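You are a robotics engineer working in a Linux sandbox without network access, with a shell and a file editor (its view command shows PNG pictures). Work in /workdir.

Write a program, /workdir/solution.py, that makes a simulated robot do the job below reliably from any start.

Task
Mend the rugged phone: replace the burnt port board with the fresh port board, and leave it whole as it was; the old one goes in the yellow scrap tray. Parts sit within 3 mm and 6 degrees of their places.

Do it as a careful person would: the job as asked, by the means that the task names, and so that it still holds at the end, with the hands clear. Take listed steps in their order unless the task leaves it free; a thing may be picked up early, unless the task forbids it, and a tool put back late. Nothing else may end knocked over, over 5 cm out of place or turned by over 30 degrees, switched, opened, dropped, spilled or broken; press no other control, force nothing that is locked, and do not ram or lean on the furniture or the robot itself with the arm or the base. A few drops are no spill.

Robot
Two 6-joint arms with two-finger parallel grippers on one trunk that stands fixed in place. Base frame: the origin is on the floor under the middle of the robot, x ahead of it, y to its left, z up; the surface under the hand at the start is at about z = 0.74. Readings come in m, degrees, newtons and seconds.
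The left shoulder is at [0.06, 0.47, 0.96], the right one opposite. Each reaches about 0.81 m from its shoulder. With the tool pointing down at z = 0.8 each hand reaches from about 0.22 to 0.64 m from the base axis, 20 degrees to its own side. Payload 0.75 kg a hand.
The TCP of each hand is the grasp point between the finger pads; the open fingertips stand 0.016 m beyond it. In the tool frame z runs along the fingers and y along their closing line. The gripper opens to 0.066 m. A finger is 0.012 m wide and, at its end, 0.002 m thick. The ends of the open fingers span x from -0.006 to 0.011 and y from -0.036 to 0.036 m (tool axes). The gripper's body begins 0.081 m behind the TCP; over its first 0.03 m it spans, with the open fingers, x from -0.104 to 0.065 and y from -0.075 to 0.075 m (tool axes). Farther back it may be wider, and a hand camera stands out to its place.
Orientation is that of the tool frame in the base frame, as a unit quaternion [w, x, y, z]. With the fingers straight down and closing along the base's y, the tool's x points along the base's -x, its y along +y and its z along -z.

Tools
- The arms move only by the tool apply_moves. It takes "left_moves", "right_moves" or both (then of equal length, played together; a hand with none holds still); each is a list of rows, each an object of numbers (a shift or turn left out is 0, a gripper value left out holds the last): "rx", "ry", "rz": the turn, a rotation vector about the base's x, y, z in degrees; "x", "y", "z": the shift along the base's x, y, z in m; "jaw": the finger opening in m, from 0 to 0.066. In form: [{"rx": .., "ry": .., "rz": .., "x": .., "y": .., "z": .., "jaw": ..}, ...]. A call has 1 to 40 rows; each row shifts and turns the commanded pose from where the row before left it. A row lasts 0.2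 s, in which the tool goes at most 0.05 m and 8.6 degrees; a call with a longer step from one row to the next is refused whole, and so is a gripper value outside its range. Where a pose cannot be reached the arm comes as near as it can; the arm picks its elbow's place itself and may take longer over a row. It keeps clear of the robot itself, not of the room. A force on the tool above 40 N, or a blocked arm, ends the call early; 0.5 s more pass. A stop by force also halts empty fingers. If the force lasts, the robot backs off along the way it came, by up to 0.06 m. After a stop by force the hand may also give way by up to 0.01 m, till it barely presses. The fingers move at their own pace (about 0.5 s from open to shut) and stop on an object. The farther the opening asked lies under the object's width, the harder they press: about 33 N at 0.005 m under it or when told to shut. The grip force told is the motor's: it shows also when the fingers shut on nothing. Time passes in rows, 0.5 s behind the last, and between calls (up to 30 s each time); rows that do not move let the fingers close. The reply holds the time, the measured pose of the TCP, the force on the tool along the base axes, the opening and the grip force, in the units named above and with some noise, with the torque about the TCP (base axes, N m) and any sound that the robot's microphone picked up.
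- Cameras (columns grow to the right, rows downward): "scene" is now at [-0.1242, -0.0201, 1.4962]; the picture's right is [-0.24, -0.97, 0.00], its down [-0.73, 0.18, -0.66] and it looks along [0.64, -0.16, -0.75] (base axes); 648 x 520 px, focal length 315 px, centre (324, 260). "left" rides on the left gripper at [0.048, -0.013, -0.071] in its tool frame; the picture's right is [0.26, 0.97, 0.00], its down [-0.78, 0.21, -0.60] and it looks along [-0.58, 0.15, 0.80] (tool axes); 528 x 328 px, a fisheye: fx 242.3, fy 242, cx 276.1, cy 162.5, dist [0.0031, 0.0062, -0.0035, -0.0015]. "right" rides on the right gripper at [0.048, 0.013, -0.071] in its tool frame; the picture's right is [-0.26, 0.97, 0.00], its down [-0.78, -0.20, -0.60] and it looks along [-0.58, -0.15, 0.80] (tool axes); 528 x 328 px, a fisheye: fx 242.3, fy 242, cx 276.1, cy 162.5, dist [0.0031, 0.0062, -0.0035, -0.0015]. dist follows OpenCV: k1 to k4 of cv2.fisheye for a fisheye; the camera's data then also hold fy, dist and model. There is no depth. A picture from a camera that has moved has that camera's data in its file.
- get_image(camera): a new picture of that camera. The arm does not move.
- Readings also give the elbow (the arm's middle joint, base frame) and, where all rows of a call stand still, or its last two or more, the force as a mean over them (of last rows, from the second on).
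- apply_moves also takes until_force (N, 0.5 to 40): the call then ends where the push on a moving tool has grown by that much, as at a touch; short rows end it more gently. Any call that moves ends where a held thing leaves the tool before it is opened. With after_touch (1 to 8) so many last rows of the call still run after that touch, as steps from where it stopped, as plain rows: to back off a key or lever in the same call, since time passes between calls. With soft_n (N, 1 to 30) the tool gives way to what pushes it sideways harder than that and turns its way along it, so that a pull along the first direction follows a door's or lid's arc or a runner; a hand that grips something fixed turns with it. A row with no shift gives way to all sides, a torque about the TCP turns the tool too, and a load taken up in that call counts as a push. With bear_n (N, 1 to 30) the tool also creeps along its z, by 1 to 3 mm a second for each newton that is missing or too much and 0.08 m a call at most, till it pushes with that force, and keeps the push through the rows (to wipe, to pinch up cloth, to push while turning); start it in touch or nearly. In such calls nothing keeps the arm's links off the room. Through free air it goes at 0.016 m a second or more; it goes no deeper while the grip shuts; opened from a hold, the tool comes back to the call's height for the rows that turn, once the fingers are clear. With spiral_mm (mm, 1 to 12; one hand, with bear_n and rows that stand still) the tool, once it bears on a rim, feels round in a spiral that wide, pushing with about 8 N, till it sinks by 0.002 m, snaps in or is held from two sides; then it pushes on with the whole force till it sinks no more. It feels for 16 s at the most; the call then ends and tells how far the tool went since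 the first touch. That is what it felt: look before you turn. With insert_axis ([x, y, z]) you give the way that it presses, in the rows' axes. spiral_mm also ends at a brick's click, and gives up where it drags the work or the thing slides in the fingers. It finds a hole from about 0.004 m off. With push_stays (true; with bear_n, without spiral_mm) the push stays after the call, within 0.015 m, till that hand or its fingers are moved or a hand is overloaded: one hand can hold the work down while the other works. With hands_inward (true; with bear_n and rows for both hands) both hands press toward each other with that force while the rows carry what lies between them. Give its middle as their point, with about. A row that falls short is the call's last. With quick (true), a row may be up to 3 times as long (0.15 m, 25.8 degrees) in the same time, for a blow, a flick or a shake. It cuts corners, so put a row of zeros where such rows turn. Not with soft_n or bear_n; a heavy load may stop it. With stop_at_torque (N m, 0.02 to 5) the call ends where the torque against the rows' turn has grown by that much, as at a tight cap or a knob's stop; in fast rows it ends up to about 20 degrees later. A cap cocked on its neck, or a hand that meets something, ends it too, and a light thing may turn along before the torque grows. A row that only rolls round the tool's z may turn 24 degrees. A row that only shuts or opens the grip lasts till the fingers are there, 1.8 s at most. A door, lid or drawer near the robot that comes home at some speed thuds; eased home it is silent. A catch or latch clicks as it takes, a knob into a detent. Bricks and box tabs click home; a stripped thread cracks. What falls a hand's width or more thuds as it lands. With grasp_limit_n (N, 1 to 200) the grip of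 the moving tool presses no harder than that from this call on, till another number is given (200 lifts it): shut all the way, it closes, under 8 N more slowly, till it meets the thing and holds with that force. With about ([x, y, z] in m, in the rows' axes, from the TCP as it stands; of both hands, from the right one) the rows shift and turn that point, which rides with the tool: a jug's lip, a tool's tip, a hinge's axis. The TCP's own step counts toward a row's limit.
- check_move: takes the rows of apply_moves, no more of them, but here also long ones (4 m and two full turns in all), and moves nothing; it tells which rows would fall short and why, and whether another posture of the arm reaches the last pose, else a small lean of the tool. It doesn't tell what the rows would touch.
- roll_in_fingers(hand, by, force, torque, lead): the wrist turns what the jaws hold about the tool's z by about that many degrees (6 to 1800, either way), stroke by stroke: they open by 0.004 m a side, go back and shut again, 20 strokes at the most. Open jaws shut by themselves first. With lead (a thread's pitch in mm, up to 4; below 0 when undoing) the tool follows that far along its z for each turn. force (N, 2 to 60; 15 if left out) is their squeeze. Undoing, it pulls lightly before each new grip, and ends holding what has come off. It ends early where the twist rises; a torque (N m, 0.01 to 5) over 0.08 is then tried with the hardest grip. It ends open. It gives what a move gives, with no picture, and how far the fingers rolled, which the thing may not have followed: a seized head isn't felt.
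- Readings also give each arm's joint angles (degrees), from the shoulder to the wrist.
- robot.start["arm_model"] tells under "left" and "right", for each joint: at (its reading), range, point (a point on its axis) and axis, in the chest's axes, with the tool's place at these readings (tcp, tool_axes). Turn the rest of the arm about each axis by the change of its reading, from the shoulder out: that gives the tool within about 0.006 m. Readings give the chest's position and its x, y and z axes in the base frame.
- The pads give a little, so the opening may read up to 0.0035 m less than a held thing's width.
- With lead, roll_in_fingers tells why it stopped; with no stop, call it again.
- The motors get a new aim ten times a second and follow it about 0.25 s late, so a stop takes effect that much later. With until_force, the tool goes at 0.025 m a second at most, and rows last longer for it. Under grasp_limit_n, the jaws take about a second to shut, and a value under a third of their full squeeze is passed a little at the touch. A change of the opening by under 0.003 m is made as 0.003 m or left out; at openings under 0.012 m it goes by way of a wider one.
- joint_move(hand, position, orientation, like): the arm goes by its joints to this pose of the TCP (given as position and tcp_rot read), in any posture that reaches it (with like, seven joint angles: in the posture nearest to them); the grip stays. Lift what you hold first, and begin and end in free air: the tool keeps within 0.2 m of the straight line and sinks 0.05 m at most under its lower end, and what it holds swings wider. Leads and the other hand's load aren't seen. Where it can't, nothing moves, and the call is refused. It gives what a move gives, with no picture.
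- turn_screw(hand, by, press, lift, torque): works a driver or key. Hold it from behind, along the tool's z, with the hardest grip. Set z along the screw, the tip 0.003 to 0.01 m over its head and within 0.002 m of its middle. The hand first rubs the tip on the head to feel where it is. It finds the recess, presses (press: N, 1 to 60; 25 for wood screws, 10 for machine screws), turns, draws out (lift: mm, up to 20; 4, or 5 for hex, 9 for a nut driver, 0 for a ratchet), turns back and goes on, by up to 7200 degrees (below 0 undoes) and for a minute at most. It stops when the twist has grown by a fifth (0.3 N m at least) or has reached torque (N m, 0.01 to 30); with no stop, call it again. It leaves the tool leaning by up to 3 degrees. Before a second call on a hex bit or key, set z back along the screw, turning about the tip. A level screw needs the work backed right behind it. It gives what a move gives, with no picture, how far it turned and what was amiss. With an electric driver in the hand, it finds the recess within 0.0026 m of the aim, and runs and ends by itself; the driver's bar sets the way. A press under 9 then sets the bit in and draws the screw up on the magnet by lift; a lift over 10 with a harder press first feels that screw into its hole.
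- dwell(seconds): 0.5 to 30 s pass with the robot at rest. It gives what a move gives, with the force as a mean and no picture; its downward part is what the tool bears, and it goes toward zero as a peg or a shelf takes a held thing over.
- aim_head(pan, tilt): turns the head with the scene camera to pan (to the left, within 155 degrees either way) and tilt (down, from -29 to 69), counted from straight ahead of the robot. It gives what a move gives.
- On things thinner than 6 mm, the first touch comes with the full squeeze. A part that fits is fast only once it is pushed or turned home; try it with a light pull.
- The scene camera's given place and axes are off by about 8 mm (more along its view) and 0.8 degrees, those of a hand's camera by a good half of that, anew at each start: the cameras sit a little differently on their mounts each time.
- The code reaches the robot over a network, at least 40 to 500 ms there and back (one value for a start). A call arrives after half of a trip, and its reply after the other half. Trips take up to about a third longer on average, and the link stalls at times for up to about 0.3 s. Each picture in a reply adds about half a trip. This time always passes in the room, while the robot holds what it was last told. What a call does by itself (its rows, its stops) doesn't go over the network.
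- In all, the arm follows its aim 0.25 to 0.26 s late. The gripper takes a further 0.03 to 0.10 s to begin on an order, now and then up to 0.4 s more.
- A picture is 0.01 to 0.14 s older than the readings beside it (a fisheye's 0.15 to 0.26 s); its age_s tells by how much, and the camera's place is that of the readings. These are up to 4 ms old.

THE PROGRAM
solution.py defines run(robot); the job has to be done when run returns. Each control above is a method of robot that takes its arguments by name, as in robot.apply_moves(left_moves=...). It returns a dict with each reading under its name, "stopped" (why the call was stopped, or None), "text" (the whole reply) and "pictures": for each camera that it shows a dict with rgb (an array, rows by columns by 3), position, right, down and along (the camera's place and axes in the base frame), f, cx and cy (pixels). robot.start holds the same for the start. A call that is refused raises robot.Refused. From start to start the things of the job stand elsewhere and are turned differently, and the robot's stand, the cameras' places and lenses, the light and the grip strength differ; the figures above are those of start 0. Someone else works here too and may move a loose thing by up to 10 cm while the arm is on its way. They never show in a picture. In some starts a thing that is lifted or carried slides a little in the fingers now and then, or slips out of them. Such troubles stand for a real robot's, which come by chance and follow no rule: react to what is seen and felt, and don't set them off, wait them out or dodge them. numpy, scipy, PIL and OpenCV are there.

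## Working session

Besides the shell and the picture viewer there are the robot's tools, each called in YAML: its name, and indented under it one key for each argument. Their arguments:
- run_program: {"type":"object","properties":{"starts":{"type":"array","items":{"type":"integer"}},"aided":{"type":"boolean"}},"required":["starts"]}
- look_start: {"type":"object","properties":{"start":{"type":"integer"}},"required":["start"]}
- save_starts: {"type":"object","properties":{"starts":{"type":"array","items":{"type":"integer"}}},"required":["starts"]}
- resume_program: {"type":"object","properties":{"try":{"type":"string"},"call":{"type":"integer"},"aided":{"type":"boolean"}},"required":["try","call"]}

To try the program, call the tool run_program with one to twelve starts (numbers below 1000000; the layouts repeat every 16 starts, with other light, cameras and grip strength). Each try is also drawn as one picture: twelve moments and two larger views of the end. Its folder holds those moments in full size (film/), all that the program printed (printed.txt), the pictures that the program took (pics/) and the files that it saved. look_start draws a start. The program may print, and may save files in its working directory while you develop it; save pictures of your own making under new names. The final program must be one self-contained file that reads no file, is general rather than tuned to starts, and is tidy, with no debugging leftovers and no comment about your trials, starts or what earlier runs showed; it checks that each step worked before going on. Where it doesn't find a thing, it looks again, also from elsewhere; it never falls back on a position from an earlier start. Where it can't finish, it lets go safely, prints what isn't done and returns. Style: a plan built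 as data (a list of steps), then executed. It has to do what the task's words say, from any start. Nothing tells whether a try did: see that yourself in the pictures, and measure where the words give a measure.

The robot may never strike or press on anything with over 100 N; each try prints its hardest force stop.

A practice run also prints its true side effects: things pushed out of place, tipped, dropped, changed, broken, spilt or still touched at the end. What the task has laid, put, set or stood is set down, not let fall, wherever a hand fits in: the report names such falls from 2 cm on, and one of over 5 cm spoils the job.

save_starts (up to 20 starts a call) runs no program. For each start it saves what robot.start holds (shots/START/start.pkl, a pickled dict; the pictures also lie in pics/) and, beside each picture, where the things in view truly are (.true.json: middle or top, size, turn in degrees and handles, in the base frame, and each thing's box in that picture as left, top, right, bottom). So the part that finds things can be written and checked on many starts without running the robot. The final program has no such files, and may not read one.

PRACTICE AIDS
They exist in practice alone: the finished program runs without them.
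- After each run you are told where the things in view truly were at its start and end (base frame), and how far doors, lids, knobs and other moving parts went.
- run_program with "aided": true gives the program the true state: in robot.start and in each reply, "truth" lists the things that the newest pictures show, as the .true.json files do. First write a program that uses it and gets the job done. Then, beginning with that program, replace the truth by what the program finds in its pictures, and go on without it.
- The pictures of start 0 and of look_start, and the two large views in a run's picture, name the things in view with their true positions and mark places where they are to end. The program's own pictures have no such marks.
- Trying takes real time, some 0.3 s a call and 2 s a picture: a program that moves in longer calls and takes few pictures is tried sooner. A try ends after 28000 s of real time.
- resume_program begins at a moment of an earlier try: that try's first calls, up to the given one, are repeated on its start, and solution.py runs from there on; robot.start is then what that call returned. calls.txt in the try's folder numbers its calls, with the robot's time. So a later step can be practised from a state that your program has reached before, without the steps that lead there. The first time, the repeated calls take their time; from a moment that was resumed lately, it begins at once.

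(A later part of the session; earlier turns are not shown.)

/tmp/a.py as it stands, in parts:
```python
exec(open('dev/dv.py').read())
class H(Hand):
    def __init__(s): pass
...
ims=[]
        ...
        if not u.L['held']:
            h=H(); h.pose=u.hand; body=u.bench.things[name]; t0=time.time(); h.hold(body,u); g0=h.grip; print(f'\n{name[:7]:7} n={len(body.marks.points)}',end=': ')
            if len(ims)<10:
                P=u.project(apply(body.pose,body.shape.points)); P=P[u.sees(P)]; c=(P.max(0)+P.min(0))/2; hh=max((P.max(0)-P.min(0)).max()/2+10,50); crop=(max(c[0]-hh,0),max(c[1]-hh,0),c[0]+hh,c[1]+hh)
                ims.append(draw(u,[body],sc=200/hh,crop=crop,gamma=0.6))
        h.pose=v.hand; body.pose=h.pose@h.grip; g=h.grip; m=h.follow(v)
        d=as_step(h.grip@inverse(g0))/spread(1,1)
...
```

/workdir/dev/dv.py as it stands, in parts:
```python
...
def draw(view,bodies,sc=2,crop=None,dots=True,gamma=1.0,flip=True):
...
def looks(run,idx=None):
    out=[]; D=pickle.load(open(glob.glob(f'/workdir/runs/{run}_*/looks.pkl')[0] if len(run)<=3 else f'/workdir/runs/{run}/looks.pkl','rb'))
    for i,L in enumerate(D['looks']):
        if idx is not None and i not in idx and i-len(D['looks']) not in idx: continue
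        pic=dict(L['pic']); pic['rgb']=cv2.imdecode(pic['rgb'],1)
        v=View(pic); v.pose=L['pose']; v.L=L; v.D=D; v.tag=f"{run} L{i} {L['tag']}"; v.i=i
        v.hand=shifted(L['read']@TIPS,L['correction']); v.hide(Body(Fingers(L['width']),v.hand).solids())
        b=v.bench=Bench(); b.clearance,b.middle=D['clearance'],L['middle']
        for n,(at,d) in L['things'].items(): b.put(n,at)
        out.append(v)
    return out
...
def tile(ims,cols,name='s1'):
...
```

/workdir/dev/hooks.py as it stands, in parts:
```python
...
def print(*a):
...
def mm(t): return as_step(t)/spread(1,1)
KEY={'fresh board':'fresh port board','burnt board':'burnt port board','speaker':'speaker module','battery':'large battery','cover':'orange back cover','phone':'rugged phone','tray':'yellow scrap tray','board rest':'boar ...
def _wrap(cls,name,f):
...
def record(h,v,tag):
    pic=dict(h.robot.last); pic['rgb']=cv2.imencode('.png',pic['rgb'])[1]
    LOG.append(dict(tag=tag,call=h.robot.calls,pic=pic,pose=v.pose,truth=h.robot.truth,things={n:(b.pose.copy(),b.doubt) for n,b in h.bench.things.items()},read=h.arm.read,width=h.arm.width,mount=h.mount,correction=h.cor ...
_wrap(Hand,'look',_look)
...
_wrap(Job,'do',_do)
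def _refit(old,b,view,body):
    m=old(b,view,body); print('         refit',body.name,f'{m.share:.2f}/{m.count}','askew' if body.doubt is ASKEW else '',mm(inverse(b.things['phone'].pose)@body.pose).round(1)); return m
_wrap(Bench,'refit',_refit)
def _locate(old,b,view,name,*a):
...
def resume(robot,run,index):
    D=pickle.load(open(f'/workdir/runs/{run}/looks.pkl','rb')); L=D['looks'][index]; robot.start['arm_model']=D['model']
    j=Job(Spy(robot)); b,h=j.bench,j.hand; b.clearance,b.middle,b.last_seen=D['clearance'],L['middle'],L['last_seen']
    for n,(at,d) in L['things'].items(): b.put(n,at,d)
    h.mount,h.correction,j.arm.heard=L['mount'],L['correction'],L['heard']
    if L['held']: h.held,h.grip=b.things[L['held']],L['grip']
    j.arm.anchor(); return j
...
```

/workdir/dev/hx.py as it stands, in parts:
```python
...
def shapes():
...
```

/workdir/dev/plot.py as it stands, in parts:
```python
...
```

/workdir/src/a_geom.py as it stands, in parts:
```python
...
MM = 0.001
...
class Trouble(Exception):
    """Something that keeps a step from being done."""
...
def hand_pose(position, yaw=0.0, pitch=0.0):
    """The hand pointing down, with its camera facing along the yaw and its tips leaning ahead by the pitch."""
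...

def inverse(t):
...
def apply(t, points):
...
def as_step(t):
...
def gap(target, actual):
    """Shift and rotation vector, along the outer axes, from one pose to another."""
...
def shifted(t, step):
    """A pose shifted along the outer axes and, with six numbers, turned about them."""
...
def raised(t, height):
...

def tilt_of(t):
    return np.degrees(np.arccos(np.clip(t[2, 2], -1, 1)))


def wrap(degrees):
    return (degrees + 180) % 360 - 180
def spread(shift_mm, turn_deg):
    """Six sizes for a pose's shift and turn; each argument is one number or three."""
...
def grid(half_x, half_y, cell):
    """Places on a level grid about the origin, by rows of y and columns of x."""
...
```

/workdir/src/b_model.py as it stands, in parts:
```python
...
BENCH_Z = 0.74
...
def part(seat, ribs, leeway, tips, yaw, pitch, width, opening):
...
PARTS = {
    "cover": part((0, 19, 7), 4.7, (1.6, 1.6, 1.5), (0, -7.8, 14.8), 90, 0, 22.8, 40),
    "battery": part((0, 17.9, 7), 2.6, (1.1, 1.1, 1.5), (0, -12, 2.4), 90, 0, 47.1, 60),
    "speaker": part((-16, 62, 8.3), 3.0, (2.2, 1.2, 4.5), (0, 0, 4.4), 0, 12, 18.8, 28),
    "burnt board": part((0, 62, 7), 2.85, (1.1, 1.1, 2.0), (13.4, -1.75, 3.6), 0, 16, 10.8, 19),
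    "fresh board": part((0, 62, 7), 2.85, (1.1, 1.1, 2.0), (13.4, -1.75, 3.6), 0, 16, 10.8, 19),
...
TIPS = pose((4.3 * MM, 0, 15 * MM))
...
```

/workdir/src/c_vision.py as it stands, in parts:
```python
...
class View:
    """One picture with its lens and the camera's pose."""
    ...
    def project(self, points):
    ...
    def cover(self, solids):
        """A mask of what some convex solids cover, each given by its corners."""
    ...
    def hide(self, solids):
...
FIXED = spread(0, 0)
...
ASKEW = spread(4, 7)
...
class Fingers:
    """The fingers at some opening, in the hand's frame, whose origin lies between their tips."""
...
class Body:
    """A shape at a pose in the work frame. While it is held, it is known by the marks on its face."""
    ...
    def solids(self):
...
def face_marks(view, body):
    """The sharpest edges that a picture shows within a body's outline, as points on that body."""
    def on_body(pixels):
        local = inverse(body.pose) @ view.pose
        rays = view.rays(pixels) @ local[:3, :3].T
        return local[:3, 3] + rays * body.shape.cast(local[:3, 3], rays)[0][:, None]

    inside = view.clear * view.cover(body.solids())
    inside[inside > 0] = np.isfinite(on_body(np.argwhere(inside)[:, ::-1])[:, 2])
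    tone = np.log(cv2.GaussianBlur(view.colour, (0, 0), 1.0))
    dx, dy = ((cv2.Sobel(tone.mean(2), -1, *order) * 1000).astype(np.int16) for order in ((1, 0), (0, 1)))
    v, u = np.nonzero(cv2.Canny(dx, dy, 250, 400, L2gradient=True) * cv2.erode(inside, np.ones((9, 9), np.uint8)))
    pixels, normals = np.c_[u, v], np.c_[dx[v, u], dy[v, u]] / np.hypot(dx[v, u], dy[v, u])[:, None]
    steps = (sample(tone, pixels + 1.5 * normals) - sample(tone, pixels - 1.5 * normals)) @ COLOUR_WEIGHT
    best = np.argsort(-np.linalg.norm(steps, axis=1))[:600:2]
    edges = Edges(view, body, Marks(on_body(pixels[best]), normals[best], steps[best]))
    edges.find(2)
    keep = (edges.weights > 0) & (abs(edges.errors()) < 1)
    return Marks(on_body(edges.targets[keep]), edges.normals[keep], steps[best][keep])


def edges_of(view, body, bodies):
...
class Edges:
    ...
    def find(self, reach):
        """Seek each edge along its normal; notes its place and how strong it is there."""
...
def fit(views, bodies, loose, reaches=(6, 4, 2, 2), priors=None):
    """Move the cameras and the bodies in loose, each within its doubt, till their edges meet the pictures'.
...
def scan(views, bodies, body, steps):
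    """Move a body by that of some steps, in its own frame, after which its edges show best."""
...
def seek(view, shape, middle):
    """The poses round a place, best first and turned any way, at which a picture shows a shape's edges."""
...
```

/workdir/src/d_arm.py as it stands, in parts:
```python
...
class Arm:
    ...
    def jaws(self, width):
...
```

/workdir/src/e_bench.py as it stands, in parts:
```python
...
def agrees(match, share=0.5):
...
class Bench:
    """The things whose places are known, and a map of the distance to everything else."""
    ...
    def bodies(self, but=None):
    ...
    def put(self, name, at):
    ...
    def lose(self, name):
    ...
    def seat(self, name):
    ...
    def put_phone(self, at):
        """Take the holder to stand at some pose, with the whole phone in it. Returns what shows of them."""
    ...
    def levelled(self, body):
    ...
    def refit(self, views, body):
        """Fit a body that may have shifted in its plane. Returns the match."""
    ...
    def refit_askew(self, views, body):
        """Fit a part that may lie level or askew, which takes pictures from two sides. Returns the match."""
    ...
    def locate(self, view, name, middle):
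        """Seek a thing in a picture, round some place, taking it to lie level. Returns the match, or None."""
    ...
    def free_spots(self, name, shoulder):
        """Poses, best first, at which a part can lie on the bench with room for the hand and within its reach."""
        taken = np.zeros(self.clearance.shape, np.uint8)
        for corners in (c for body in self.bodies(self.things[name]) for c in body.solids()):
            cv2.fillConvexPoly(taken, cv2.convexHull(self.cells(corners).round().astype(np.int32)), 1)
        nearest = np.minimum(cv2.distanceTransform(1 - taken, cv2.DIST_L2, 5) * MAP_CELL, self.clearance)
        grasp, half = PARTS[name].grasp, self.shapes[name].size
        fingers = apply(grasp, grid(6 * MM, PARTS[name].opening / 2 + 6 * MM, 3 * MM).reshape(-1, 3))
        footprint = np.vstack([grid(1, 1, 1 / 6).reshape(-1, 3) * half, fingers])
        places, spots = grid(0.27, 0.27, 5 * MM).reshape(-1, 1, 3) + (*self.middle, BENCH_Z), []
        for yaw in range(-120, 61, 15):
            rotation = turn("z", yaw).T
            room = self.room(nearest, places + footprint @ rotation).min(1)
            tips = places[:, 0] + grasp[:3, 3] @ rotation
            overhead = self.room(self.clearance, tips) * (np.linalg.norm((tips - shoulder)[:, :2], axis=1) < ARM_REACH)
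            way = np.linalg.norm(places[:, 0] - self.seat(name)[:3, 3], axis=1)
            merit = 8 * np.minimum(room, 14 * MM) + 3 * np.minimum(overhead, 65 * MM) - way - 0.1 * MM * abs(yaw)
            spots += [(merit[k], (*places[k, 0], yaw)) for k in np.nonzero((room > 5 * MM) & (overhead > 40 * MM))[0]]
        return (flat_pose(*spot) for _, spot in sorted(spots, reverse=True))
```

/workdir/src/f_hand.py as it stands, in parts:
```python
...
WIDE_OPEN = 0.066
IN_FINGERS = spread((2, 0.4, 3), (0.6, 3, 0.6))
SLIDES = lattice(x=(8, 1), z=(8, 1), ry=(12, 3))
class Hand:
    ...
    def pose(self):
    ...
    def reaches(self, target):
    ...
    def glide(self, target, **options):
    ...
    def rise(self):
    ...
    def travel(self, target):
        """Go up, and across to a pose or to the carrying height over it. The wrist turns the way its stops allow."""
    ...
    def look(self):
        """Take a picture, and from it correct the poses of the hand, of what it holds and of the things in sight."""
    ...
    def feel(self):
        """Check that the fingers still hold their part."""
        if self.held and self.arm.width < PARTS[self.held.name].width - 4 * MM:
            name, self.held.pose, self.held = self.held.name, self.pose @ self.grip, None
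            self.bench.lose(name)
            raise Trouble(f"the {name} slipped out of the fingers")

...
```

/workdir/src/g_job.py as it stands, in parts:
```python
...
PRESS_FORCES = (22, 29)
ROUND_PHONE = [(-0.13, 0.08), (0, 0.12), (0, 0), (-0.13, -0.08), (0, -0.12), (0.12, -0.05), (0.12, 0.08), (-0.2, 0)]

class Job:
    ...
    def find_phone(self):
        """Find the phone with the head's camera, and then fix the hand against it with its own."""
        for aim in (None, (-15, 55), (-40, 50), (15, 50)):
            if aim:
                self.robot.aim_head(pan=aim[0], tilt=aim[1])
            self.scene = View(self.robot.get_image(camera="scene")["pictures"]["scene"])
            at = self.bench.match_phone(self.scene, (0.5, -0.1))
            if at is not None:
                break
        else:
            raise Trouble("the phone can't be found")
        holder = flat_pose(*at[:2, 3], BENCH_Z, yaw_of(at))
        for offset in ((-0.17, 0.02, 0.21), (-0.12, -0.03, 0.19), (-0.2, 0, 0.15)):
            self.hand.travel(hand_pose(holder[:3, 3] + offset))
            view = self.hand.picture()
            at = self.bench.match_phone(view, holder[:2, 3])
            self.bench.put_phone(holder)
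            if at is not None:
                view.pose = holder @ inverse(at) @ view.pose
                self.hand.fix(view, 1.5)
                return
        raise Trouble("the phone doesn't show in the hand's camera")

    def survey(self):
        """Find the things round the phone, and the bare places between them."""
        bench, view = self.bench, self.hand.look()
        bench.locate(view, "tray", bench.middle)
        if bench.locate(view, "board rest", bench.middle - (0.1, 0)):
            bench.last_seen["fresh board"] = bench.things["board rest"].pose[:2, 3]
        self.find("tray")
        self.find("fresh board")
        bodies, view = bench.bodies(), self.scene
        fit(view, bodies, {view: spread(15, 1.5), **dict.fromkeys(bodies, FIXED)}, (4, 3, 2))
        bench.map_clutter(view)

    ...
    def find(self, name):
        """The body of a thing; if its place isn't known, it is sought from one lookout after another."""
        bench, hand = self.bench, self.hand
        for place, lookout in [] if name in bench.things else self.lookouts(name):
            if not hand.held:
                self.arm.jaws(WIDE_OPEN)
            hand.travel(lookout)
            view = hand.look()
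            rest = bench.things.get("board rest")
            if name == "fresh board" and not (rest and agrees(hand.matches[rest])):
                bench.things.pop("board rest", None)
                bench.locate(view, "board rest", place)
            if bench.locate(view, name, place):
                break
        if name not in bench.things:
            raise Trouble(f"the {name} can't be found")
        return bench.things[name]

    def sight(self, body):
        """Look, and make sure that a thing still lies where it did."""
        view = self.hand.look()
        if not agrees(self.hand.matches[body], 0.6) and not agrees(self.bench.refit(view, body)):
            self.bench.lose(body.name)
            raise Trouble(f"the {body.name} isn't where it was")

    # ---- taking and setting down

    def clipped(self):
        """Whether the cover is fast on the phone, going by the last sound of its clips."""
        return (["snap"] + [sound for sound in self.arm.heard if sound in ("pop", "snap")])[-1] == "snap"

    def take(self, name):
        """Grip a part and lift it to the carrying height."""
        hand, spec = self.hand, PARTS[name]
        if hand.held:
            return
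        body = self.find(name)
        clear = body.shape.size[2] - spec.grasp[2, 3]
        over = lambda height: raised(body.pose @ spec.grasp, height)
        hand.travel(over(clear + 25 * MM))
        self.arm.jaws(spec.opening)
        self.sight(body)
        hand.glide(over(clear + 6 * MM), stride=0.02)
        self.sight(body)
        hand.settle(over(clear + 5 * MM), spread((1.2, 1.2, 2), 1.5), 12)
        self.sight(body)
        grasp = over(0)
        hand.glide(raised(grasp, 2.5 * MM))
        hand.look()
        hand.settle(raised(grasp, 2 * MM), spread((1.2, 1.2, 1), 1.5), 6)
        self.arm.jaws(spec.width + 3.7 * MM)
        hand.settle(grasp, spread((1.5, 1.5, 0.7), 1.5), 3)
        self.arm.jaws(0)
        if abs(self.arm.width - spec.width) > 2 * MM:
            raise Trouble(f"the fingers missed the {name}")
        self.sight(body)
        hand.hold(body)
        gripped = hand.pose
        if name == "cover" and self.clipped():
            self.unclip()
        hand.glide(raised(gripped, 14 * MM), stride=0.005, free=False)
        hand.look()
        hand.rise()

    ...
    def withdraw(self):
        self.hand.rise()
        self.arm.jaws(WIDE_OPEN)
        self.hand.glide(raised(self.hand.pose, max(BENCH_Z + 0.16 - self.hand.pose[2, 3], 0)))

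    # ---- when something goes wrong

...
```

```bash
cd /workdir && diff old/src4/f_hand.py src/f_hand.py; ls runs | tail -20; cat src/g_job.py | head -3; sed -n 1,40p runs/031_start20/log.txt | cut -c1-200
```

```text
68c68
<         scan(view, [], fingers, lattice((12, 1), (8, 1), (12, 1.5)))
---
>         scan([view], [], fingers, lattice((12, 1), (8, 1), (12, 1.5)))
70c70
<         match = fit(view, [], {view: spread(3, 0.5), fingers: FIXED}, (5, 3, 2))[fingers]
---
>         match = fit([view], [], {view: spread(3, 0.5), fingers: FIXED}, (5, 3, 2))[fingers]
97c97,98
<             self.matches.update(fit(view, bodies, {view: doubt, **{b: b.doubt for b in marks}}, priors=before))
---
>             loose = {body: FIXED if body.name == "holder" else FLAT for body in marks}
>             self.matches.update(fit([view], bodies, {view: doubt, **loose}, priors=before))
109,112c110,112
<         held, bodies, axes = self.held, self.bench.bodies(), self.grip[:3, :3]
<         kept, edges = held.pose, Edges(view, held, bodies)
<         match = fit(view, bodies, {held: FIXED}, (2,))[held]
<         scan(view, bodies, held, (SLIDES.reshape(-1, 3) @ axes).reshape(-1, 6))
---
>         held, axes = self.held, self.grip[:3, :3]
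>         kept, edges = held.pose, edges_of(view, held, [])
>         scan([view], [], held, (SLIDES.reshape(-1, 3) @ axes).reshape(-1, 6))
114c114
<         slid = fit(view, bodies, {held: doubt}, (4, 2, 2), {held: kept})[held]
---
>         match = fit([view], [], {held: doubt}, (3, 2, 2), {held: kept})[held]
116,117c116,117
<         if agrees(slid, max(match.share + 0.04, 0.45)) and (moves > 1.5).mean() > 0.1:
<             self.grip, match = inverse(self.pose) @ held.pose, slid
---
>         if agrees(match, 0.35) and (moves > 0.6).mean() > 0.1:
>             self.grip = inverse(self.pose) @ held.pose
121,122c121,122
<     def hold(self, body):
<         self.held, self.grip = body, inverse(self.pose) @ body.pose
---
>     def hold(self, body, view):
>         self.held, self.grip, body.marks = body, inverse(self.pose) @ body.pose, face_marks(view, body)
134c134
<         body.pose, body.doubt = at, FLAT
---
>         body.pose, body.marks = at, None
028_start0
028_start11
028_start3
028_start7
029_start16
029_start17
029_start18
029_start19
029_start20
029_start21
029_start22
029_start23
030_start16
030_start21
031_start16
031_start17
031_start18
031_start19
031_start20
031_start22


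# ---------------------------------------------------------------- the job
== make the arms ready (t=0, call 0)
== calibrate the hand's camera (t=5, call 3)
      mount True [-5.8 -2.  -2.5 -0.1  0.  -0.1]
== find the phone (t=7, call 5)
      match_phone [ 499.4 -121.   724.5    0.     1.2    0. ]
      match_phone None
      match_phone None
      match_phone [ 517.7 -135.   752.8   -3.3   -4.7    2.5]
== find the tray and the fresh board (t=23, call 12)
   23 #13 L0 survey tips [-206.6   12.2  144.9] dc [ 0.   0.1  0.   0.  -0.  -0. ] hold:0.99/359 phon:0.94/320 cove:0.97/353
         refit tray 0.99/224  [-151.2  -70.6  -10.     0.    -0.  -179.4]
         refit tray 0.99/224  [-151.2  -70.6  -10.    -0.    -0.     0.6]
         refit tray 0.23/134  [  7.6  24.3  -0.   -0.   -0.  -89.9]
         refit tray 0.23/134  [ 7.6 24.3 -0.  -0.   0.  90.1]
         refit tray 0.50/167  [-24.2  33.9  -0.   -0.   -0.    0.9]
         refit tray 0.53/215  [-141.7  -81.   -10.    -0.    -0.   -89.5]
      locate tray [ 348.1 -189.6  740.     0.     0.   179.9]
         refit board rest 1.00/109  [-165.1  109.7  -10.    -0.    -0.    -6.8]
         refit board rest 1.00/109  [-165.1  109.7  -10.    -0.     0.   173.2]
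         refit board rest 1.00/7  [  11.6   53.2   -0.     0.    -0.  -177.8]
         refit board rest 1.00/7  [11.6 53.2 -0.  -0.  -0.   2.2]
         refit board rest 1.00/12  [ 12.6 -17.4  -0.   -0.   -0.    1.8]
         refit board rest 1.00/15  [ 12.3 -15.1  -0.   -0.    0.  179.5]
      locate board rest [336.4  -9.1 740.   -0.   -0.   -7.5]
   34 #16 L1 find tips [-255.5  104.5  109.9] dc [-0.2 -3.4 -0.6 -1.2  0.8  0.1] hold:0.98/312 phon:0.80/349 cove:0.96/395 tray:0.84/56 boar:1.00/146
         refit fresh board 0.86/125  [-165.8  109.4    2.    -0.    -0.    -6.6]
         refit fresh board 0.46/134  [-166.8  109.4    2.    -0.     0.   173.4]
         refit fresh board 0.42/125  [-34.1  90.7  -0.   -0.    0.  179.6]
         refit fresh board 0.33/15  [   1.5   69.7   -0.     0.    -0.  -172.5]
         refit fresh board 0.26/35 askew [-20.5  87.7  -5.3   0.8  -8.6   7.6]
         refit fresh board 0.39/124  [-61.7  72.2  -0.   -0.    0.   91.9]
      locate fresh board [336.2  -9.5 752.   -0.    0.   -7.5]
== take the cover off (t=34, call 16)
   47 #19 L2 take tips [ 0.9 10.3 51.5] dc [ 1.5  1.1 -3.5  2.5 -1.1  0.6] hold:0.98/130 cove:0.94/195
   50 #21 L3 take tips [-0.5 10.9 35.4] dc [-0.3 -0.1 -0.3  0.1  0.2  0.1] hold:0.99/87 cove:0.94/185
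   50 #22 L4 take tips [-0.5 10.9 35.4] dc [ 0.  -0.1  0.   0.  -0.   0. ] hold:0.98/87 cove:0.92/185
   54 #24 L5 take tips [ 0.6 10.5 24.3] dc [-0.2 -0.4 -0.2 -0.1  0.1 -0.1] hold:0.98/82 cove:0.88/182
         settle H-1.4,1.2,-0.5,0.2 -> [-1.  -0.4  0.4  0.1  0.2 -0.1]
         settle H-1.3,-1.2,-0.8,-0.1 H-0.5,-0.5,-0.8,0.0 -> [ 0.3 -0.1  0.5 -0.  -0.  -0. ]
   63 #30 L6 take tips [-1.  11.6 21.5] dc [ 0.1 -0.1  0.1  0.  -0.1 -0. ] hold:1.00/66 cove:0.80/145
```

```bash
cd /workdir && python3 - <<'EOF'
import re
def sub(path, old, new, count=1):
    s=open(path).read()
    assert old in s, (path, old)
    open(path,'w').write(s.replace(old,new,count))

sub('src/f_hand.py','''        held, axes = self.held, self.grip[:3, :3]
        kept, edges = held.pose, edges_of(view, held, [])
        scan([view], [], held, (SLIDES.reshape(-1, 3) @ axes).reshape(-1, 6))
        doubt = (IN_FINGERS.reshape(2, 3) @ abs(axes)).ravel()
        match = fit([view], [], {held: doubt}, (3, 2, 2), {held: kept})[held]
        moves = abs(((view.project(apply(held.pose, edges.points)) - edges.pixels) * edges.normals).sum(1))
        if agrees(match, 0.35) and (moves > 0.6).mean() > 0.1:
            self.grip = inverse(self.pose) @ held.pose
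        held.pose = self.pose @ self.grip
        return match

    def hold(self, body, view):
        self.held, self.grip, body.marks = body, inverse(self.pose) @ body.pose, face_marks(view, body)
''','''        held, bodies, axes = self.held, self.bench.bodies(), self.grip[:3, :3]
        kept, match = held.pose, fit([view], bodies, {held: FIXED}, (2,))[held]
        scan([view], bodies, held, (SLIDES.reshape(-1, 3) @ axes).reshape(-1, 6))
        doubt = (IN_FINGERS.reshape(2, 3) @ abs(axes)).ravel()
        slid = fit([view], bodies, {held: doubt}, (3, 2, 2), {held: kept})[held]
        if agrees(slid, max(match.share + 0.08, 0.45)):
            self.grip, match = inverse(self.pose) @ held.pose, slid
        held.pose = self.pose @ self.grip
        return match

    def hold(self, body, view):
        """Take a part to be in the fingers. Only the cover's outline shows against any ground."""
        self.held, self.grip = body, inverse(self.pose) @ body.pose
        body.marks = None if body.name == "cover" else face_marks(view, body)
''')
sub('src/c_vision.py','''    inside = view.clear * view.cover(body.solids())
    inside[inside > 0] = np.isfinite(on_body(np.argwhere(inside)[:, ::-1])[:, 2])
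''','''    inside = view.cover(body.solids())
    inside[inside > 0] = np.isfinite(on_body(np.argwhere(inside)[:, ::-1])[:, 2])
    inside = cv2.erode(inside, np.ones((7, 7), np.uint8)) * cv2.erode(view.clear, np.ones((3, 3), np.uint8))
''')
sub('src/c_vision.py','''    v, u = np.nonzero(cv2.Canny(dx, dy, 250, 400, L2gradient=True) * cv2.erode(inside, np.ones((9, 9), np.uint8)))
''','''    v, u = np.nonzero(cv2.Canny(dx, dy, 350, 500, L2gradient=True) * inside)
''')
sub('src/c_vision.py','''[:600:2]''','''[:400]''')
EOF
sed -i 's/h=H(); h.pose=u.hand;/h=H(); h.pose=u.hand;/; s/print(f.\\n{name\[:7\]:7} n={len(body.marks.points)}.,end=.: .)/print(f"\\n{name[:7]:7} n={body.marks and len(body.marks.points)}",end=": ")/; s/h.pose=v.hand; body.pose=h.pose@h.grip;/h.pose=v.hand; h.bench=v.bench; v.bench.things[name]=body; body.pose=h.pose@h.grip;/; s/if len(ims)<10:/if len(ims)<15 and name!="cover":/' /tmp/a.py
cp /tmp/a.py dev/replay_hold.py
python3 dev/replay_hold.py "['031_start16','031_start17','031_start19','031_start22','030_start21']" s1
```

```text
## 031_start16

cover   n=None: L7 0.89 <0.1,-0.0,0.0,-0.4,-0.1,1.3> L8 0.85  L9 0.84  L10 0.87  
battery n=393: L17 1.00  L18 1.00  L19 1.00  L20 1.00  
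speaker n=146: L27 0.98  L28 0.97  L29 0.98  L30 0.98  
burnt b n=377: L37 1.00  L38 0.99  L39 0.99  L40 0.99  
fresh b n=345: L48 0.99  L49 0.96  L50 0.95  L51 0.95  
speaker n=147: L58 1.00  L59 1.00  L60 1.00  L61 1.00  
battery n=385: L68 1.00  L69 1.00  L70 1.00  L71 1.00  
cover   n=None: L78 0.82  L79 0.83  L80 0.83  L81 0.85  
## 031_start17

cover   n=None: L7 0.86 <0.2,-0.0,-0.1,-0.4,-0.1,1.5> L8 0.91  L9 0.95  L10 0.94  
battery n=391: L17 1.00  L18 1.00  L19 1.00  L20 1.00  
speaker n=155: L27 0.95  L28 0.88  L29 0.90  L30 0.94  
burnt b n=377: L37 0.99  L38 0.99  L39 0.99  L40 0.98  
fresh b n=350: L48 1.00  L49 0.99  L50 0.98  L51 0.98  
speaker n=159: L58 0.94  L59 0.96  L60 0.96  L61 0.92  
battery n=396: L68 1.00  L69 1.00  L70 1.00  L71 1.00  
cover   n=None: L78 0.93  L79 0.84  L80 0.85  L81 0.88  
## 031_start19

cover   n=None: L7 0.87 <0.4,0.1,0.0,-0.4,0.1,1.3> L8 0.79  L9 0.87  L10 0.94  
battery n=390: L17 1.00  L18 1.00  L19 1.00  L20 1.00  
speaker n=162: L27 0.85  L28 0.79  L29 0.74  L30 0.72 <-0.4,0.0,0.2,0.1,2.8,0.1> 
burnt b n=369: L37 0.99  L38 0.98  L39 0.98  L40 0.96  
fresh b n=340: L48 0.99  L49 0.98  L50 0.96  L51 0.99  
speaker n=86: L58 0.95 <0.8,0.1,-0.6,-0.1,-5.0,-0.2> L59 0.95  L60 0.97  L61 0.97  
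battery n=392: L68 1.00  L69 1.00  L70 1.00  L71 1.00  
cover   n=None: L78 0.95  L79 0.83  L80 0.86  L81 0.86  
## 031_start22

cover   n=None: L7 0.88 <0.5,0.0,-0.2,-0.5,-0.1,1.5> L8 0.78  L9 0.81  L10 0.80  
battery n=397: L17 1.00  L18 1.00  L19 1.00  L20 1.00  
speaker n=181: L27 0.90  L28 0.65  L29 0.79  L30 0.82  
burnt b n=370: L37 0.99  L38 1.00  L39 1.00  L40 1.00  
fresh b n=353: L48 0.98  L49 0.97  L50 0.95  L51 0.97  
speaker n=160: L58 0.89  L59 0.92  L60 0.89  L61 0.93  
speaker n=178: L68 0.96  L69 0.96  L70 0.99  
speaker n=189: L77 0.96  L78 0.95  L79 0.97  L80 0.96  
speaker n=206: L87 0.86  L88 0.82  L89 0.87  L90 0.87  
battery n=392: L97 1.00  L98 1.00  L99 1.00  L100 1.00  L101 1.00  
cover   n=None: L108 0.83  L109 0.80  L110 0.81  L111 0.79  
## 030_start21

cover   n=None: L7 0.79 <0.2,-0.0,-0.1,-0.3,0.1,1.2> L8 0.84 <-0.3,-0.1,2.5,0.3,2.3,0.2> L9 0.80  L10 0.79  
battery n=392: L17 1.00  L18 1.00  L19 1.00  L20 1.00  
speaker n=146: L27 0.95  L28 0.72  L29 0.95  L30 0.99  
burnt b n=377: L37 1.00  L38 0.99  L39 1.00  L40 0.99  
fresh b n=329: L48 0.99  L49 0.97  L50 0.98  L51 0.98  L52 0.97  
speaker n=151: L59 0.98  L60 0.93  L61 0.98  L62 0.99  
battery n=389: L69 1.00  L70 1.00  L71 1.00  L72 1.00  
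cover   n=None: L79 0.83  L80 0.85  L81 0.86  L82 0.86  
```

View /workdir/pics/s1.png

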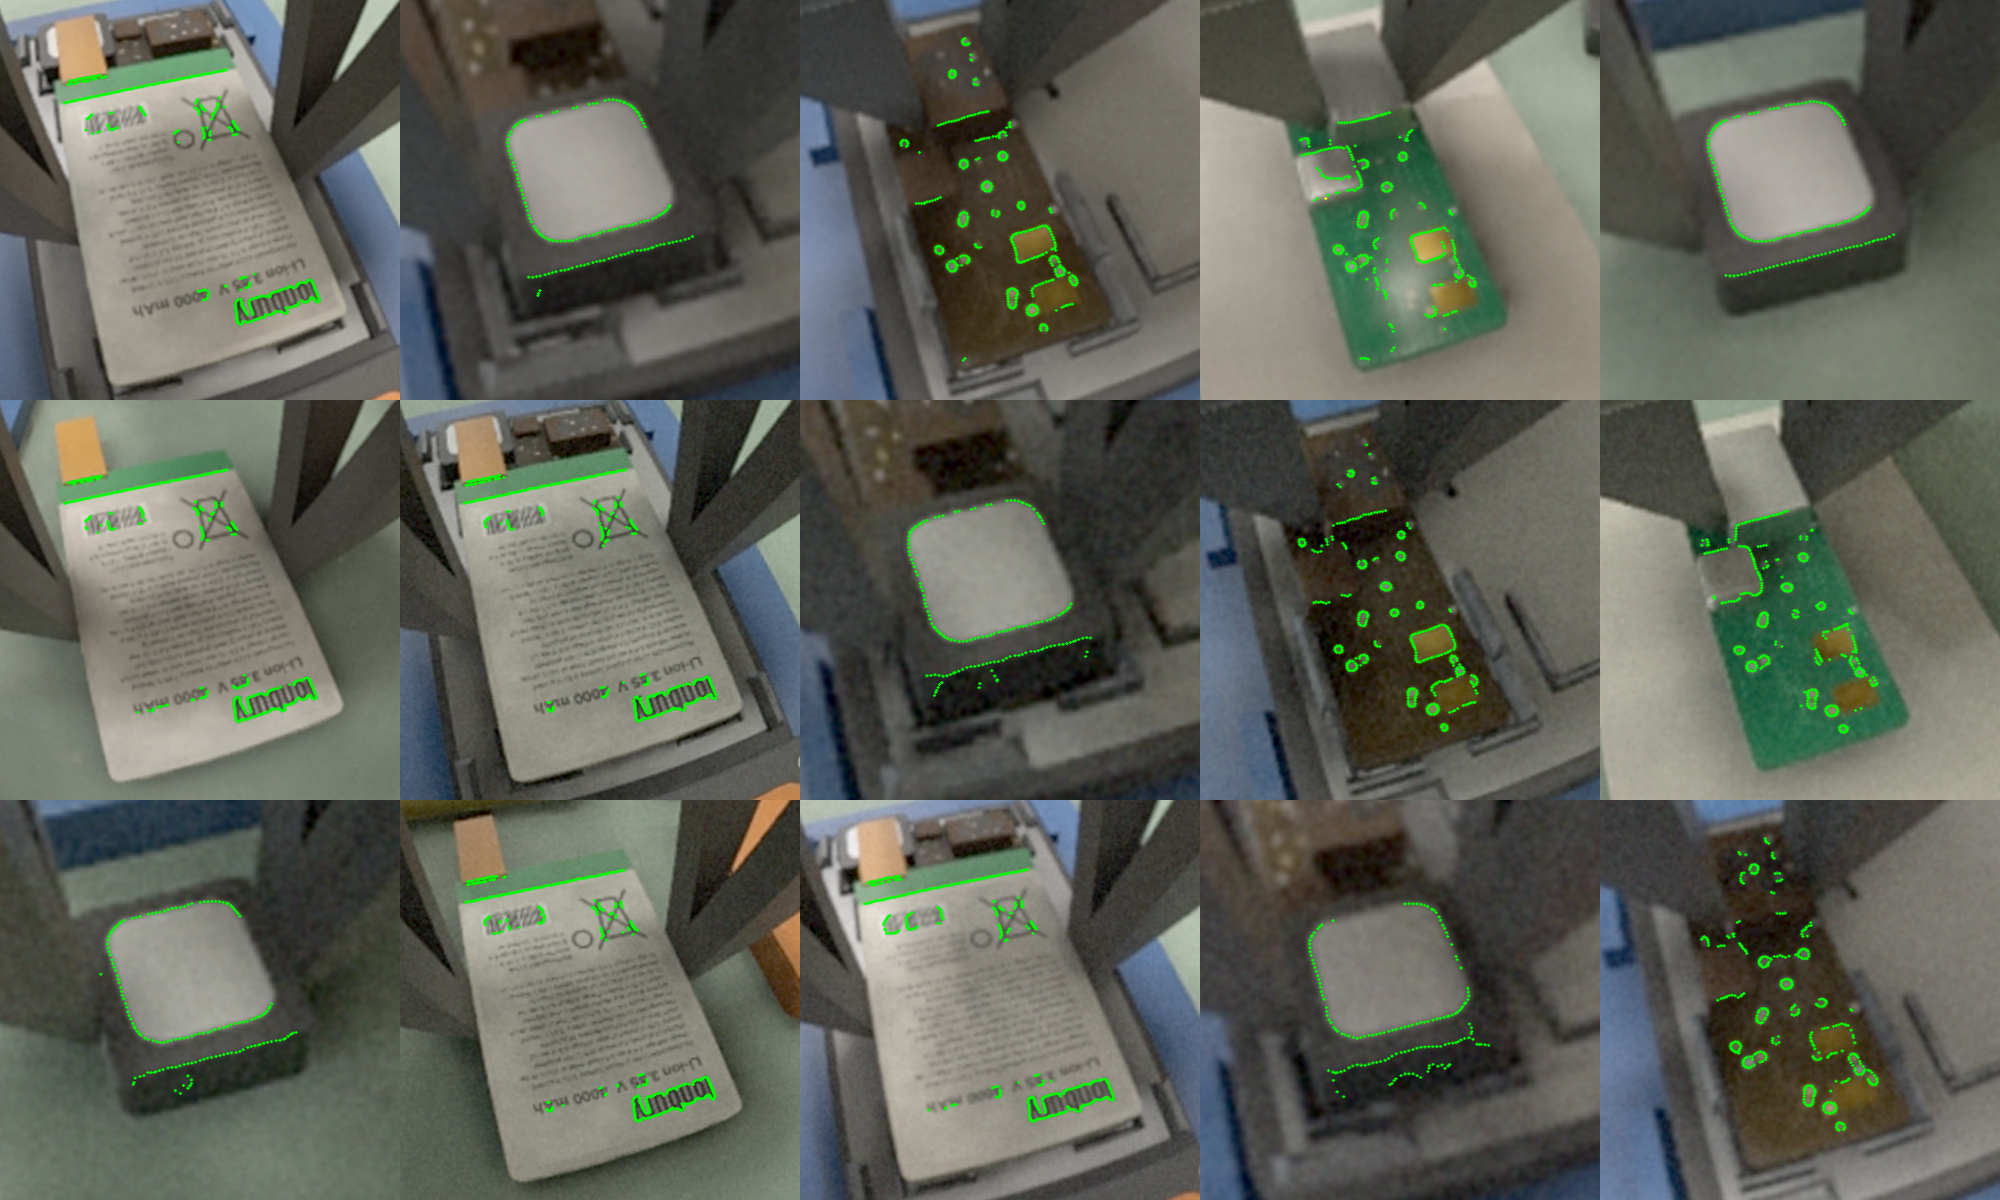

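```bash
cd /workdir && cat > dev/ed.py <<'EOF'
def sub(path, old, new, count=1):
    s=open(path).read()
    assert old in s, (path, old)
    open(path,'w').write(s.replace(old,new,count))
A,B,C,D,E,F,G=[f'/workdir/src/{n}.py' for n in 'a_geom b_model c_vision d_arm e_bench f_hand g_job'.split()]
EOF
python3 - <<'EOF'
exec(open('dev/ed.py').read())
sub(C,'''    best = np.argsort(-np.linalg.norm(steps, axis=1))[:400]
''','''    sizes = np.linalg.norm(steps, axis=1)
    best = np.argsort(-sizes)[:min(400, (sizes > 0.35 * np.percentile(sizes, 90)).sum())]
''')
sub(C,'''    pixels, normals = np.c_[u, v], np.c_[dx[v, u], dy[v, u]] / np.hypot(dx[v, u], dy[v, u])[:, None]
''','''    if len(v) < 40:
        return None
    pixels, normals = np.c_[u, v], np.c_[dx[v, u], dy[v, u]] / np.hypot(dx[v, u], dy[v, u])[:, None]
''')
sub(C,'''    """The sharpest edges that a picture shows within a body's outline, as points on that body."""''',
'''    """The sharpest edges that a picture shows within a body's outline, as points on that body; None if too few."""''')
sub(A,'''def tilt_of(t):
    return np.degrees(np.arccos(np.clip(t[2, 2], -1, 1)))


''','')
sub(B,'''"speaker": part((-16, 62, 8.3), 3.0, (2.2, 1.2, 4.5),''','''"speaker": part((-16.7, 62, 8.3), 3.0, (1.8, 1.2, 4.5),''')
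sub(E,'''        """Poses, best first, at which a part can lie on the bench with room for the hand and within its reach."""''',
'''        """Poses, best first, at which a part can lie on the bench within the hand's reach, room and sight."""''')
sub(E,'''        fingers = apply(grasp, grid(6 * MM, PARTS[name].opening / 2 + 6 * MM, 3 * MM).reshape(-1, 3))
        footprint = np.vstack([grid(1, 1, 1 / 6).reshape(-1, 3) * half, fingers])
''','''        fingers = grid(6 * MM, PARTS[name].opening / 2 + 6 * MM, 3 * MM).reshape(-1, 3)
        sight = grid(0, 9 * MM, 3 * MM).reshape(-1, 3) + (28 * MM, 0, 0)
        footprint = np.vstack([grid(1, 1, 1 / 6).reshape(-1, 3) * half, apply(grasp, np.vstack([fingers, sight]))])
''')
sub(F,'''            name, self.held.pose, self.held = self.held.name, self.pose @ self.grip, None
''','''            name, self.held.pose, self.held = self.held.name, self.pose @ self.grip, None
''')

sub(G,'''        fit(view, bodies, {view: spread(15, 1.5)''','''        fit([view], bodies, {view: spread(15, 1.5)''')
sub(G,'''            if bench.locate(view, name, place):
                break
''','''            match = bench.locate(view, name, place)
            if match and (agrees(match, 0.7) or self.examine(bench.things[name])):
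                break
''')
sub(G,'''        """Look, and make sure that a thing still lies where it did."""
        view = self.hand.look()
        if not agrees(self.hand.matches[body], 0.6) and not agrees(self.bench.refit(view, body)):
            self.bench.lose(body.name)
            raise Trouble(f"the {body.name} isn't where it was")
''','''        """Look, and make sure that a thing still lies where it did."""
        view = self.hand.look()
        if not agrees(self.hand.matches[body], 0.6) and not agrees(self.bench.refit([view], body)):
            self.bench.lose(body.name)
            raise Trouble(f"the {body.name} isn't where it was")

    def examine(self, body):
        """Fit a part, which may lie askew, to two close pictures. Returns whether it shows; if not, it is lost."""
        hand, views = self.hand, []
        over = self.bench.levelled(body) @ PARTS[body.name].grasp
        if hand.reaches(over):
            hand.rise()
            self.arm.jaws(WIDE_OPEN)
            for back in (0, 45 * MM):
                hand.travel(shifted(over, over[:3, 0] * (back, back, 0)))
                views.append(hand.look())
            if agrees(self.bench.refit_askew(views, body), 0.55):
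                return True
        self.bench.lose(body.name)
        return False
''')
sub(G,'''        self.sight(body)
        hand.hold(body)
''','''        hand.hold(body)
''')
sub(F,'''    def hold(self, body, view):
        """Take a part to be in the fingers. Only the cover's outline shows against any ground."""
''','''    def hold(self, body):
        """Note how a part sits in the shut fingers. Only the cover's outline will show against any ground."""
        view = self.look()
        if not agrees(self.matches[body], 0.6):
            before = body.pose
            body.pose = body.pose if agrees(self.bench.refit([view], body)) else before
''')
sub(G,'''        body = self.find(name)
        match = self.bench.refit(self.hand.look(), body)
        if not agrees(match):
            self.bench.lose(name)
        if not agrees(match) or (abs(as_step(inverse(self.bench.seat(name)) @ body.pose)) > PARTS[name].leeway).any():
            raise Trouble(f"the {name} isn't in its seat")
''','''        body = self.find(name)
        shown = self.examine(body)
        if not shown or (abs(as_step(inverse(self.bench.seat(name)) @ body.pose)) > PARTS[name].leeway).any():
            raise Trouble(f"the {name} isn't in its seat")
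''')
sub(G,'''        self.hand.rise()
        self.arm.jaws(WIDE_OPEN)
        self.hand.glide(raised(self.hand.pose, max(BENCH_Z + 0.16 - self.hand.pose[2, 3], 0)))
''','''        self.hand.rise()
        self.arm.jaws(WIDE_OPEN)
        if self.bench.middle is not None:
            self.hand.travel(hand_pose(np.r_[self.bench.middle, BENCH_Z] + OVERVIEWS[0]))
''')
sub(G,'''for offset in ((-0.17, 0.02, 0.21), (-0.12, -0.03, 0.19), (-0.2, 0, 0.15)):''','''for offset in OVERVIEWS:''')
sub(G,'''ROUND_PHONE =''','''OVERVIEWS = [(-0.17, 0.02, 0.21), (-0.12, -0.03, 0.19), (-0.2, 0, 0.15)]
ROUND_PHONE =''')

H='/workdir/dev/hooks.py'
sub(H,'(b.pose.copy(),b.doubt)','(b.pose.copy(),None)')
sub(H,'''def _refit(old,b,view,body):
    m=old(b,view,body); print('         refit',body.name,f'{m.share:.2f}/{m.count}','askew' if body.doubt is ASKEW else '',mm(inverse(b.things['phone'].pose)@body.pose).round(1)); return m
_wrap(Bench,'refit',_refit)''','''def _refit(old,b,view,body):
    m=old(b,view,body); print('         '+old.__name__,body.name,f'{m.share:.2f}/{m.count}',mm(inverse(b.things['phone'].pose)@body.pose).round(1),[(t['centre'],t['yaw'],t['tilt']) for t in JOB[0].robot.truth or [] if t['name']==KEY[body.name] and old.__name__!='refit'] or ''); return m
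_wrap(Bench,'refit',_refit); _wrap(Bench,'refit_askew',_refit)''')
sub(H,"b.put(n,at,d)","b.put(n,at)")
EOF
grep -n "match_phone None" runs/031*/log.txt | head -20; python3 dev/replay_hold.py "['031_start19','031_start22']" s1 2>&1 | tail -3
```

```text
runs/031_start20/log.txt:6:      match_phone None
runs/031_start20/log.txt:7:      match_phone None
    h=H(); h.pose=u.hand; body=u.bench.things[name]; t0=time.time(); h.hold(body,u); g0=h.grip; print(f"\n{name[:7]:7} n={body.marks and len(body.marks.points)}",end=": ")
                                                                     ~~~~~~^^^^^^^^
TypeError: Hand.hold() takes 2 positional arguments but 3 were given
```

```bash
cd /workdir && ls runs/031_start20/ runs/031_start20/pics | head -30; cat runs/031_start20/pics/*right.json 2>/dev/null | head -c 900; head -20 runs/031_start20/calls.txt | cut -c1-220; ls shots | head -30
```

```text
runs/031_start20/:
calls.txt
film
film.png
log.txt
looks.pkl
pics
printed.txt
solution.py

runs/031_start20/pics:
000_left.json
000_left.png
000_right.json
000_right.png
000_scene.json
000_scene.png
006_right.json
006_right.png
007_scene.json
007_scene.png
010_right.json
010_right.png
012_right.json
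012_right.png
015_right.json
015_right.png
017_right.json
017_right.png
021_right.json
{"position": [0.3411, -0.2541, 1.141], "right": [0.25, 0.9681, -0.0166], "down": [0.7863, -0.1931, 0.5869], "along": [0.565, -0.1598, -0.8095], "f": 242.3, "cx": 276.1, "cy": 162.5, "fy": 242.0, "dist": [0.0031, 0.0062, -0.0035, -0.0015], "model": "fisheye", "age_s": 0.178}{"position": [0.3409, -0.2543, 1.141], "right": [0.2499, 0.9681, -0.0184], "down": [0.7873, -0.1922, 0.5859], "along": [0.5637, -0.1609, -0.8102], "f": 242.3, "cx": 276.1, "cy": 162.5, "fy": 242.0, "dist": [0.0031, 0.0062, -0.0035, -0.0015], "model": "fisheye", "age_s": 0.177}{"position": [0.2833, -0.0885, 1.0329], "right": [0.2495, 0.9684, -0.0055], "down": [0.7779, -0.197, 0.5967], "along": [0.5767, -0.1532, -0.8025], "f": 242.3, "cx": 276.1, "cy": 162.5, "fy": 242.0, "dist": [0.0031, 0.0062, -0.0035, -0.0015], "model": "fisheye", "age_s": 0.156}{"position": [0.3334, -0.1375, 1.0138], "right": [0.2567, 0.9665, -0.0001 2.4 s apply_moves
2 3.4 s joint_move
3 4.7 s apply_moves
4 6.6 s apply_moves
5 7.0 s get_image
6 7.7 s get_image
7 12.7 s apply_moves
8 13.1 s get_image
9 17.6 s apply_moves
10 18.0 s get_image
11 22.9 s apply_moves
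12 23.3 s get_image
13 26.5 s get_image
14 31.9 s apply_moves
15 34.5 s apply_moves
16 34.8 s get_image
17 45.7 s apply_moves
18 47.1 s apply_moves
19 47.5 s get_image
20 50.0 s apply_moves
0
1
10
11
12
13
14
15
2
3
4
5
6
7
8
9
```

```bash
cd /workdir && cat > /tmp/b.py <<'EOF'
exec(open('dev/dv.py').read())
import json
r='031_start20'
u=looks(r,[0])[0]; told=View({**u.L['pic'],'rgb':u.rgb}).pose; nominal=inverse(u.L['read'])@told
holder=u.bench.things['holder'].pose; print(as_step(holder)/spread(1,1))
ims=[]
for n in ('010','012','015'):
    p=json.load(open(f'runs/{r}/pics/{n}_right.json')); p['rgb']=cv2.imread(f'runs/{r}/pics/{n}_right.png')[...,::-1]
    v=View(p); hand=v.pose@inverse(nominal)@TIPS; v.pose=hand@u.L['mount']; v.hide(Body(Fingers(0.066),hand).solids())
    b=Bench(); t0=v.pose
    for at in seek(v,b.shapes['holder'],(*holder[:2,3],BENCH_Z))[:4]:
      for doubt,reaches in ((spread(10,1.5),(4,3,2)),(spread(15,4),(8,6,4,3,2))):
        g=b.put_phone(at); v.pose=t0
        m=fit([v],g,{v:doubt,**dict.fromkeys(g,FIXED)},reaches)
        print(n,(as_step(at)/spread(1,1)).round(0),[f'{x.share:.2f}/{x.count}' for x in m.values()],(gap(v.pose,t0)/spread(1,1)).round(1))
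    v.pose=t0; ims.append(draw(v,b.put_phone(seek(v,b.shapes['holder'],(*holder[:2,3],BENCH_Z))[0]),sc=1.3))
tile(ims,3)
EOF
python3 /tmp/b.py
```

```text
[ 499.419 -120.99   740.      -0.      -0.       0.001]
010 [ 567. -101.  740.    0.    0.  -90.] ['0.49/364', '0.36/293', '0.09/278'] [21.9 -6.1  3.1  2.6  3.5 -1.4]
010 [ 567. -101.  740.    0.    0.  -90.] ['0.53/364', '0.34/294', '0.05/279'] [ 40.  -15.7   7.3   4.2   6.7  -0.7]
010 [ 567. -101.  740.    0.    0.   96.] ['0.49/366', '0.22/288', '0.36/318'] [  9.3 -23.2  10.6   0.8   2.3   3.5]
010 [ 567. -101.  740.    0.    0.   96.] ['0.52/369', '0.24/287', '0.34/318'] [ 48.7 -42.4  13.7   4.1   8.4   5.4]
010 [ 575. -193.  740.    0.    0.  -90.] ['0.38/458', '0.29/380', '0.02/357'] [ 30.7 -17.9   5.3   3.2   3.9  -1.1]
010 [ 575. -193.  740.    0.    0.  -90.] ['0.38/458', '0.28/381', '0.03/357'] [ 47.3 -17.5   7.2   2.8   6.5  -1.7]
010 [ 575. -193.  740.    0.    0.   90.] ['0.38/460', '0.14/377', '0.15/395'] [ 26.3 -13.2  12.1   3.1   3.8  -1.3]
010 [ 575. -193.  740.    0.    0.   90.] ['0.30/458', '0.12/377', '0.22/395'] [-18.7  -8.6  25.8   3.   -0.5   1.6]
012 [ 791. -301.  740.   -0.   -0. -102.] ['0.44/452', '0.08/371', '0.00/357'] [-5.2  4.7 -5.4  1.2 -1.3 -1.2]
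012 [ 791. -301.  740.   -0.   -0. -102.] ['0.34/357', '0.15/286', '0.00/300'] [ -9.3 -27.1  -3.3   8.8  -2.7  -1.8]
012 [ 563. -193.  740.    0.    0.  -90.] ['0.50/363', '0.32/331', '0.05/357'] [ 20.9 -13.4   4.3   3.    3.5  -1.9]
012 [ 563. -193.  740.    0.    0.  -90.] ['0.48/364', '0.32/312', '0.05/302'] [ 31.  -16.    3.6   3.1   5.3  -2. ]
012 [ 775. -297.  740.    0.    0.   78.] ['0.43/451', '0.06/358', '0.02/395'] [-13.5   7.5  -6.9   1.   -1.1  -1.2]
012 [ 775. -297.  740.    0.    0.   78.] ['0.31/357', '0.14/295', '0.00/396'] [-34.6  -4.  -15.1   4.5  -3.7  -1.4]
012 [ 819. -305.  740.    0.    0.   72.] ['0.19/357', '0.01/270', '0.00/319'] [ 3.   0.6  3.1  0.6  0.1 -0.3]
012 [ 819. -305.  740.    0.    0.   72.] ['0.49/364', '0.14/276', '0.00/331'] [-57.   28.9 -24.6  10.1  -9.1  -7.3]
015 [ 523. -129.  740.   -0.   -0. -174.] ['0.97/360', '0.42/337', '0.57/362'] [ 24.5 -18.5   9.1   2.6   4.9   3.4]
015 [ 523. -129.  740.   -0.   -0. -174.] ['0.98/359', '0.43/337', '0.58/362'] [ 25.7 -21.2  10.7   2.9   5.2   3.7]
015 [ 523. -129.  740.    0.    0.    6.] ['0.98/360', '0.88/337', '0.98/353'] [ 25.1 -21.7   8.8   3.1   4.9   3.5]
015 [ 523. -129.  740.    0.    0.    6.] ['0.99/360', '0.92/337', '0.98/353'] [ 25.6 -22.7   9.4   3.2   5.    3.7]
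015 [563. -89. 740.   0.   0.  96.] ['0.50/363', '0.13/285', '0.34/340'] [  5.9 -20.7   4.1   1.6   1.1   2.4]
015 [563. -89. 740.   0.   0.  96.] ['0.53/364', '0.22/288', '0.32/340'] [ 43.  -33.9  16.5   3.9   8.1   4.6]
015 [519. -65. 740.   0.   0.   6.] ['0.62/232', '0.21/324', '0.25/292'] [22.2  1.   9.9 -1.3  4.1 -0.5]
015 [519. -65. 740.   0.   0.   6.] ['0.61/228', '0.29/323', '0.31/325'] [ 27.7 -26.   12.4   1.7   5.1   2.1]
```

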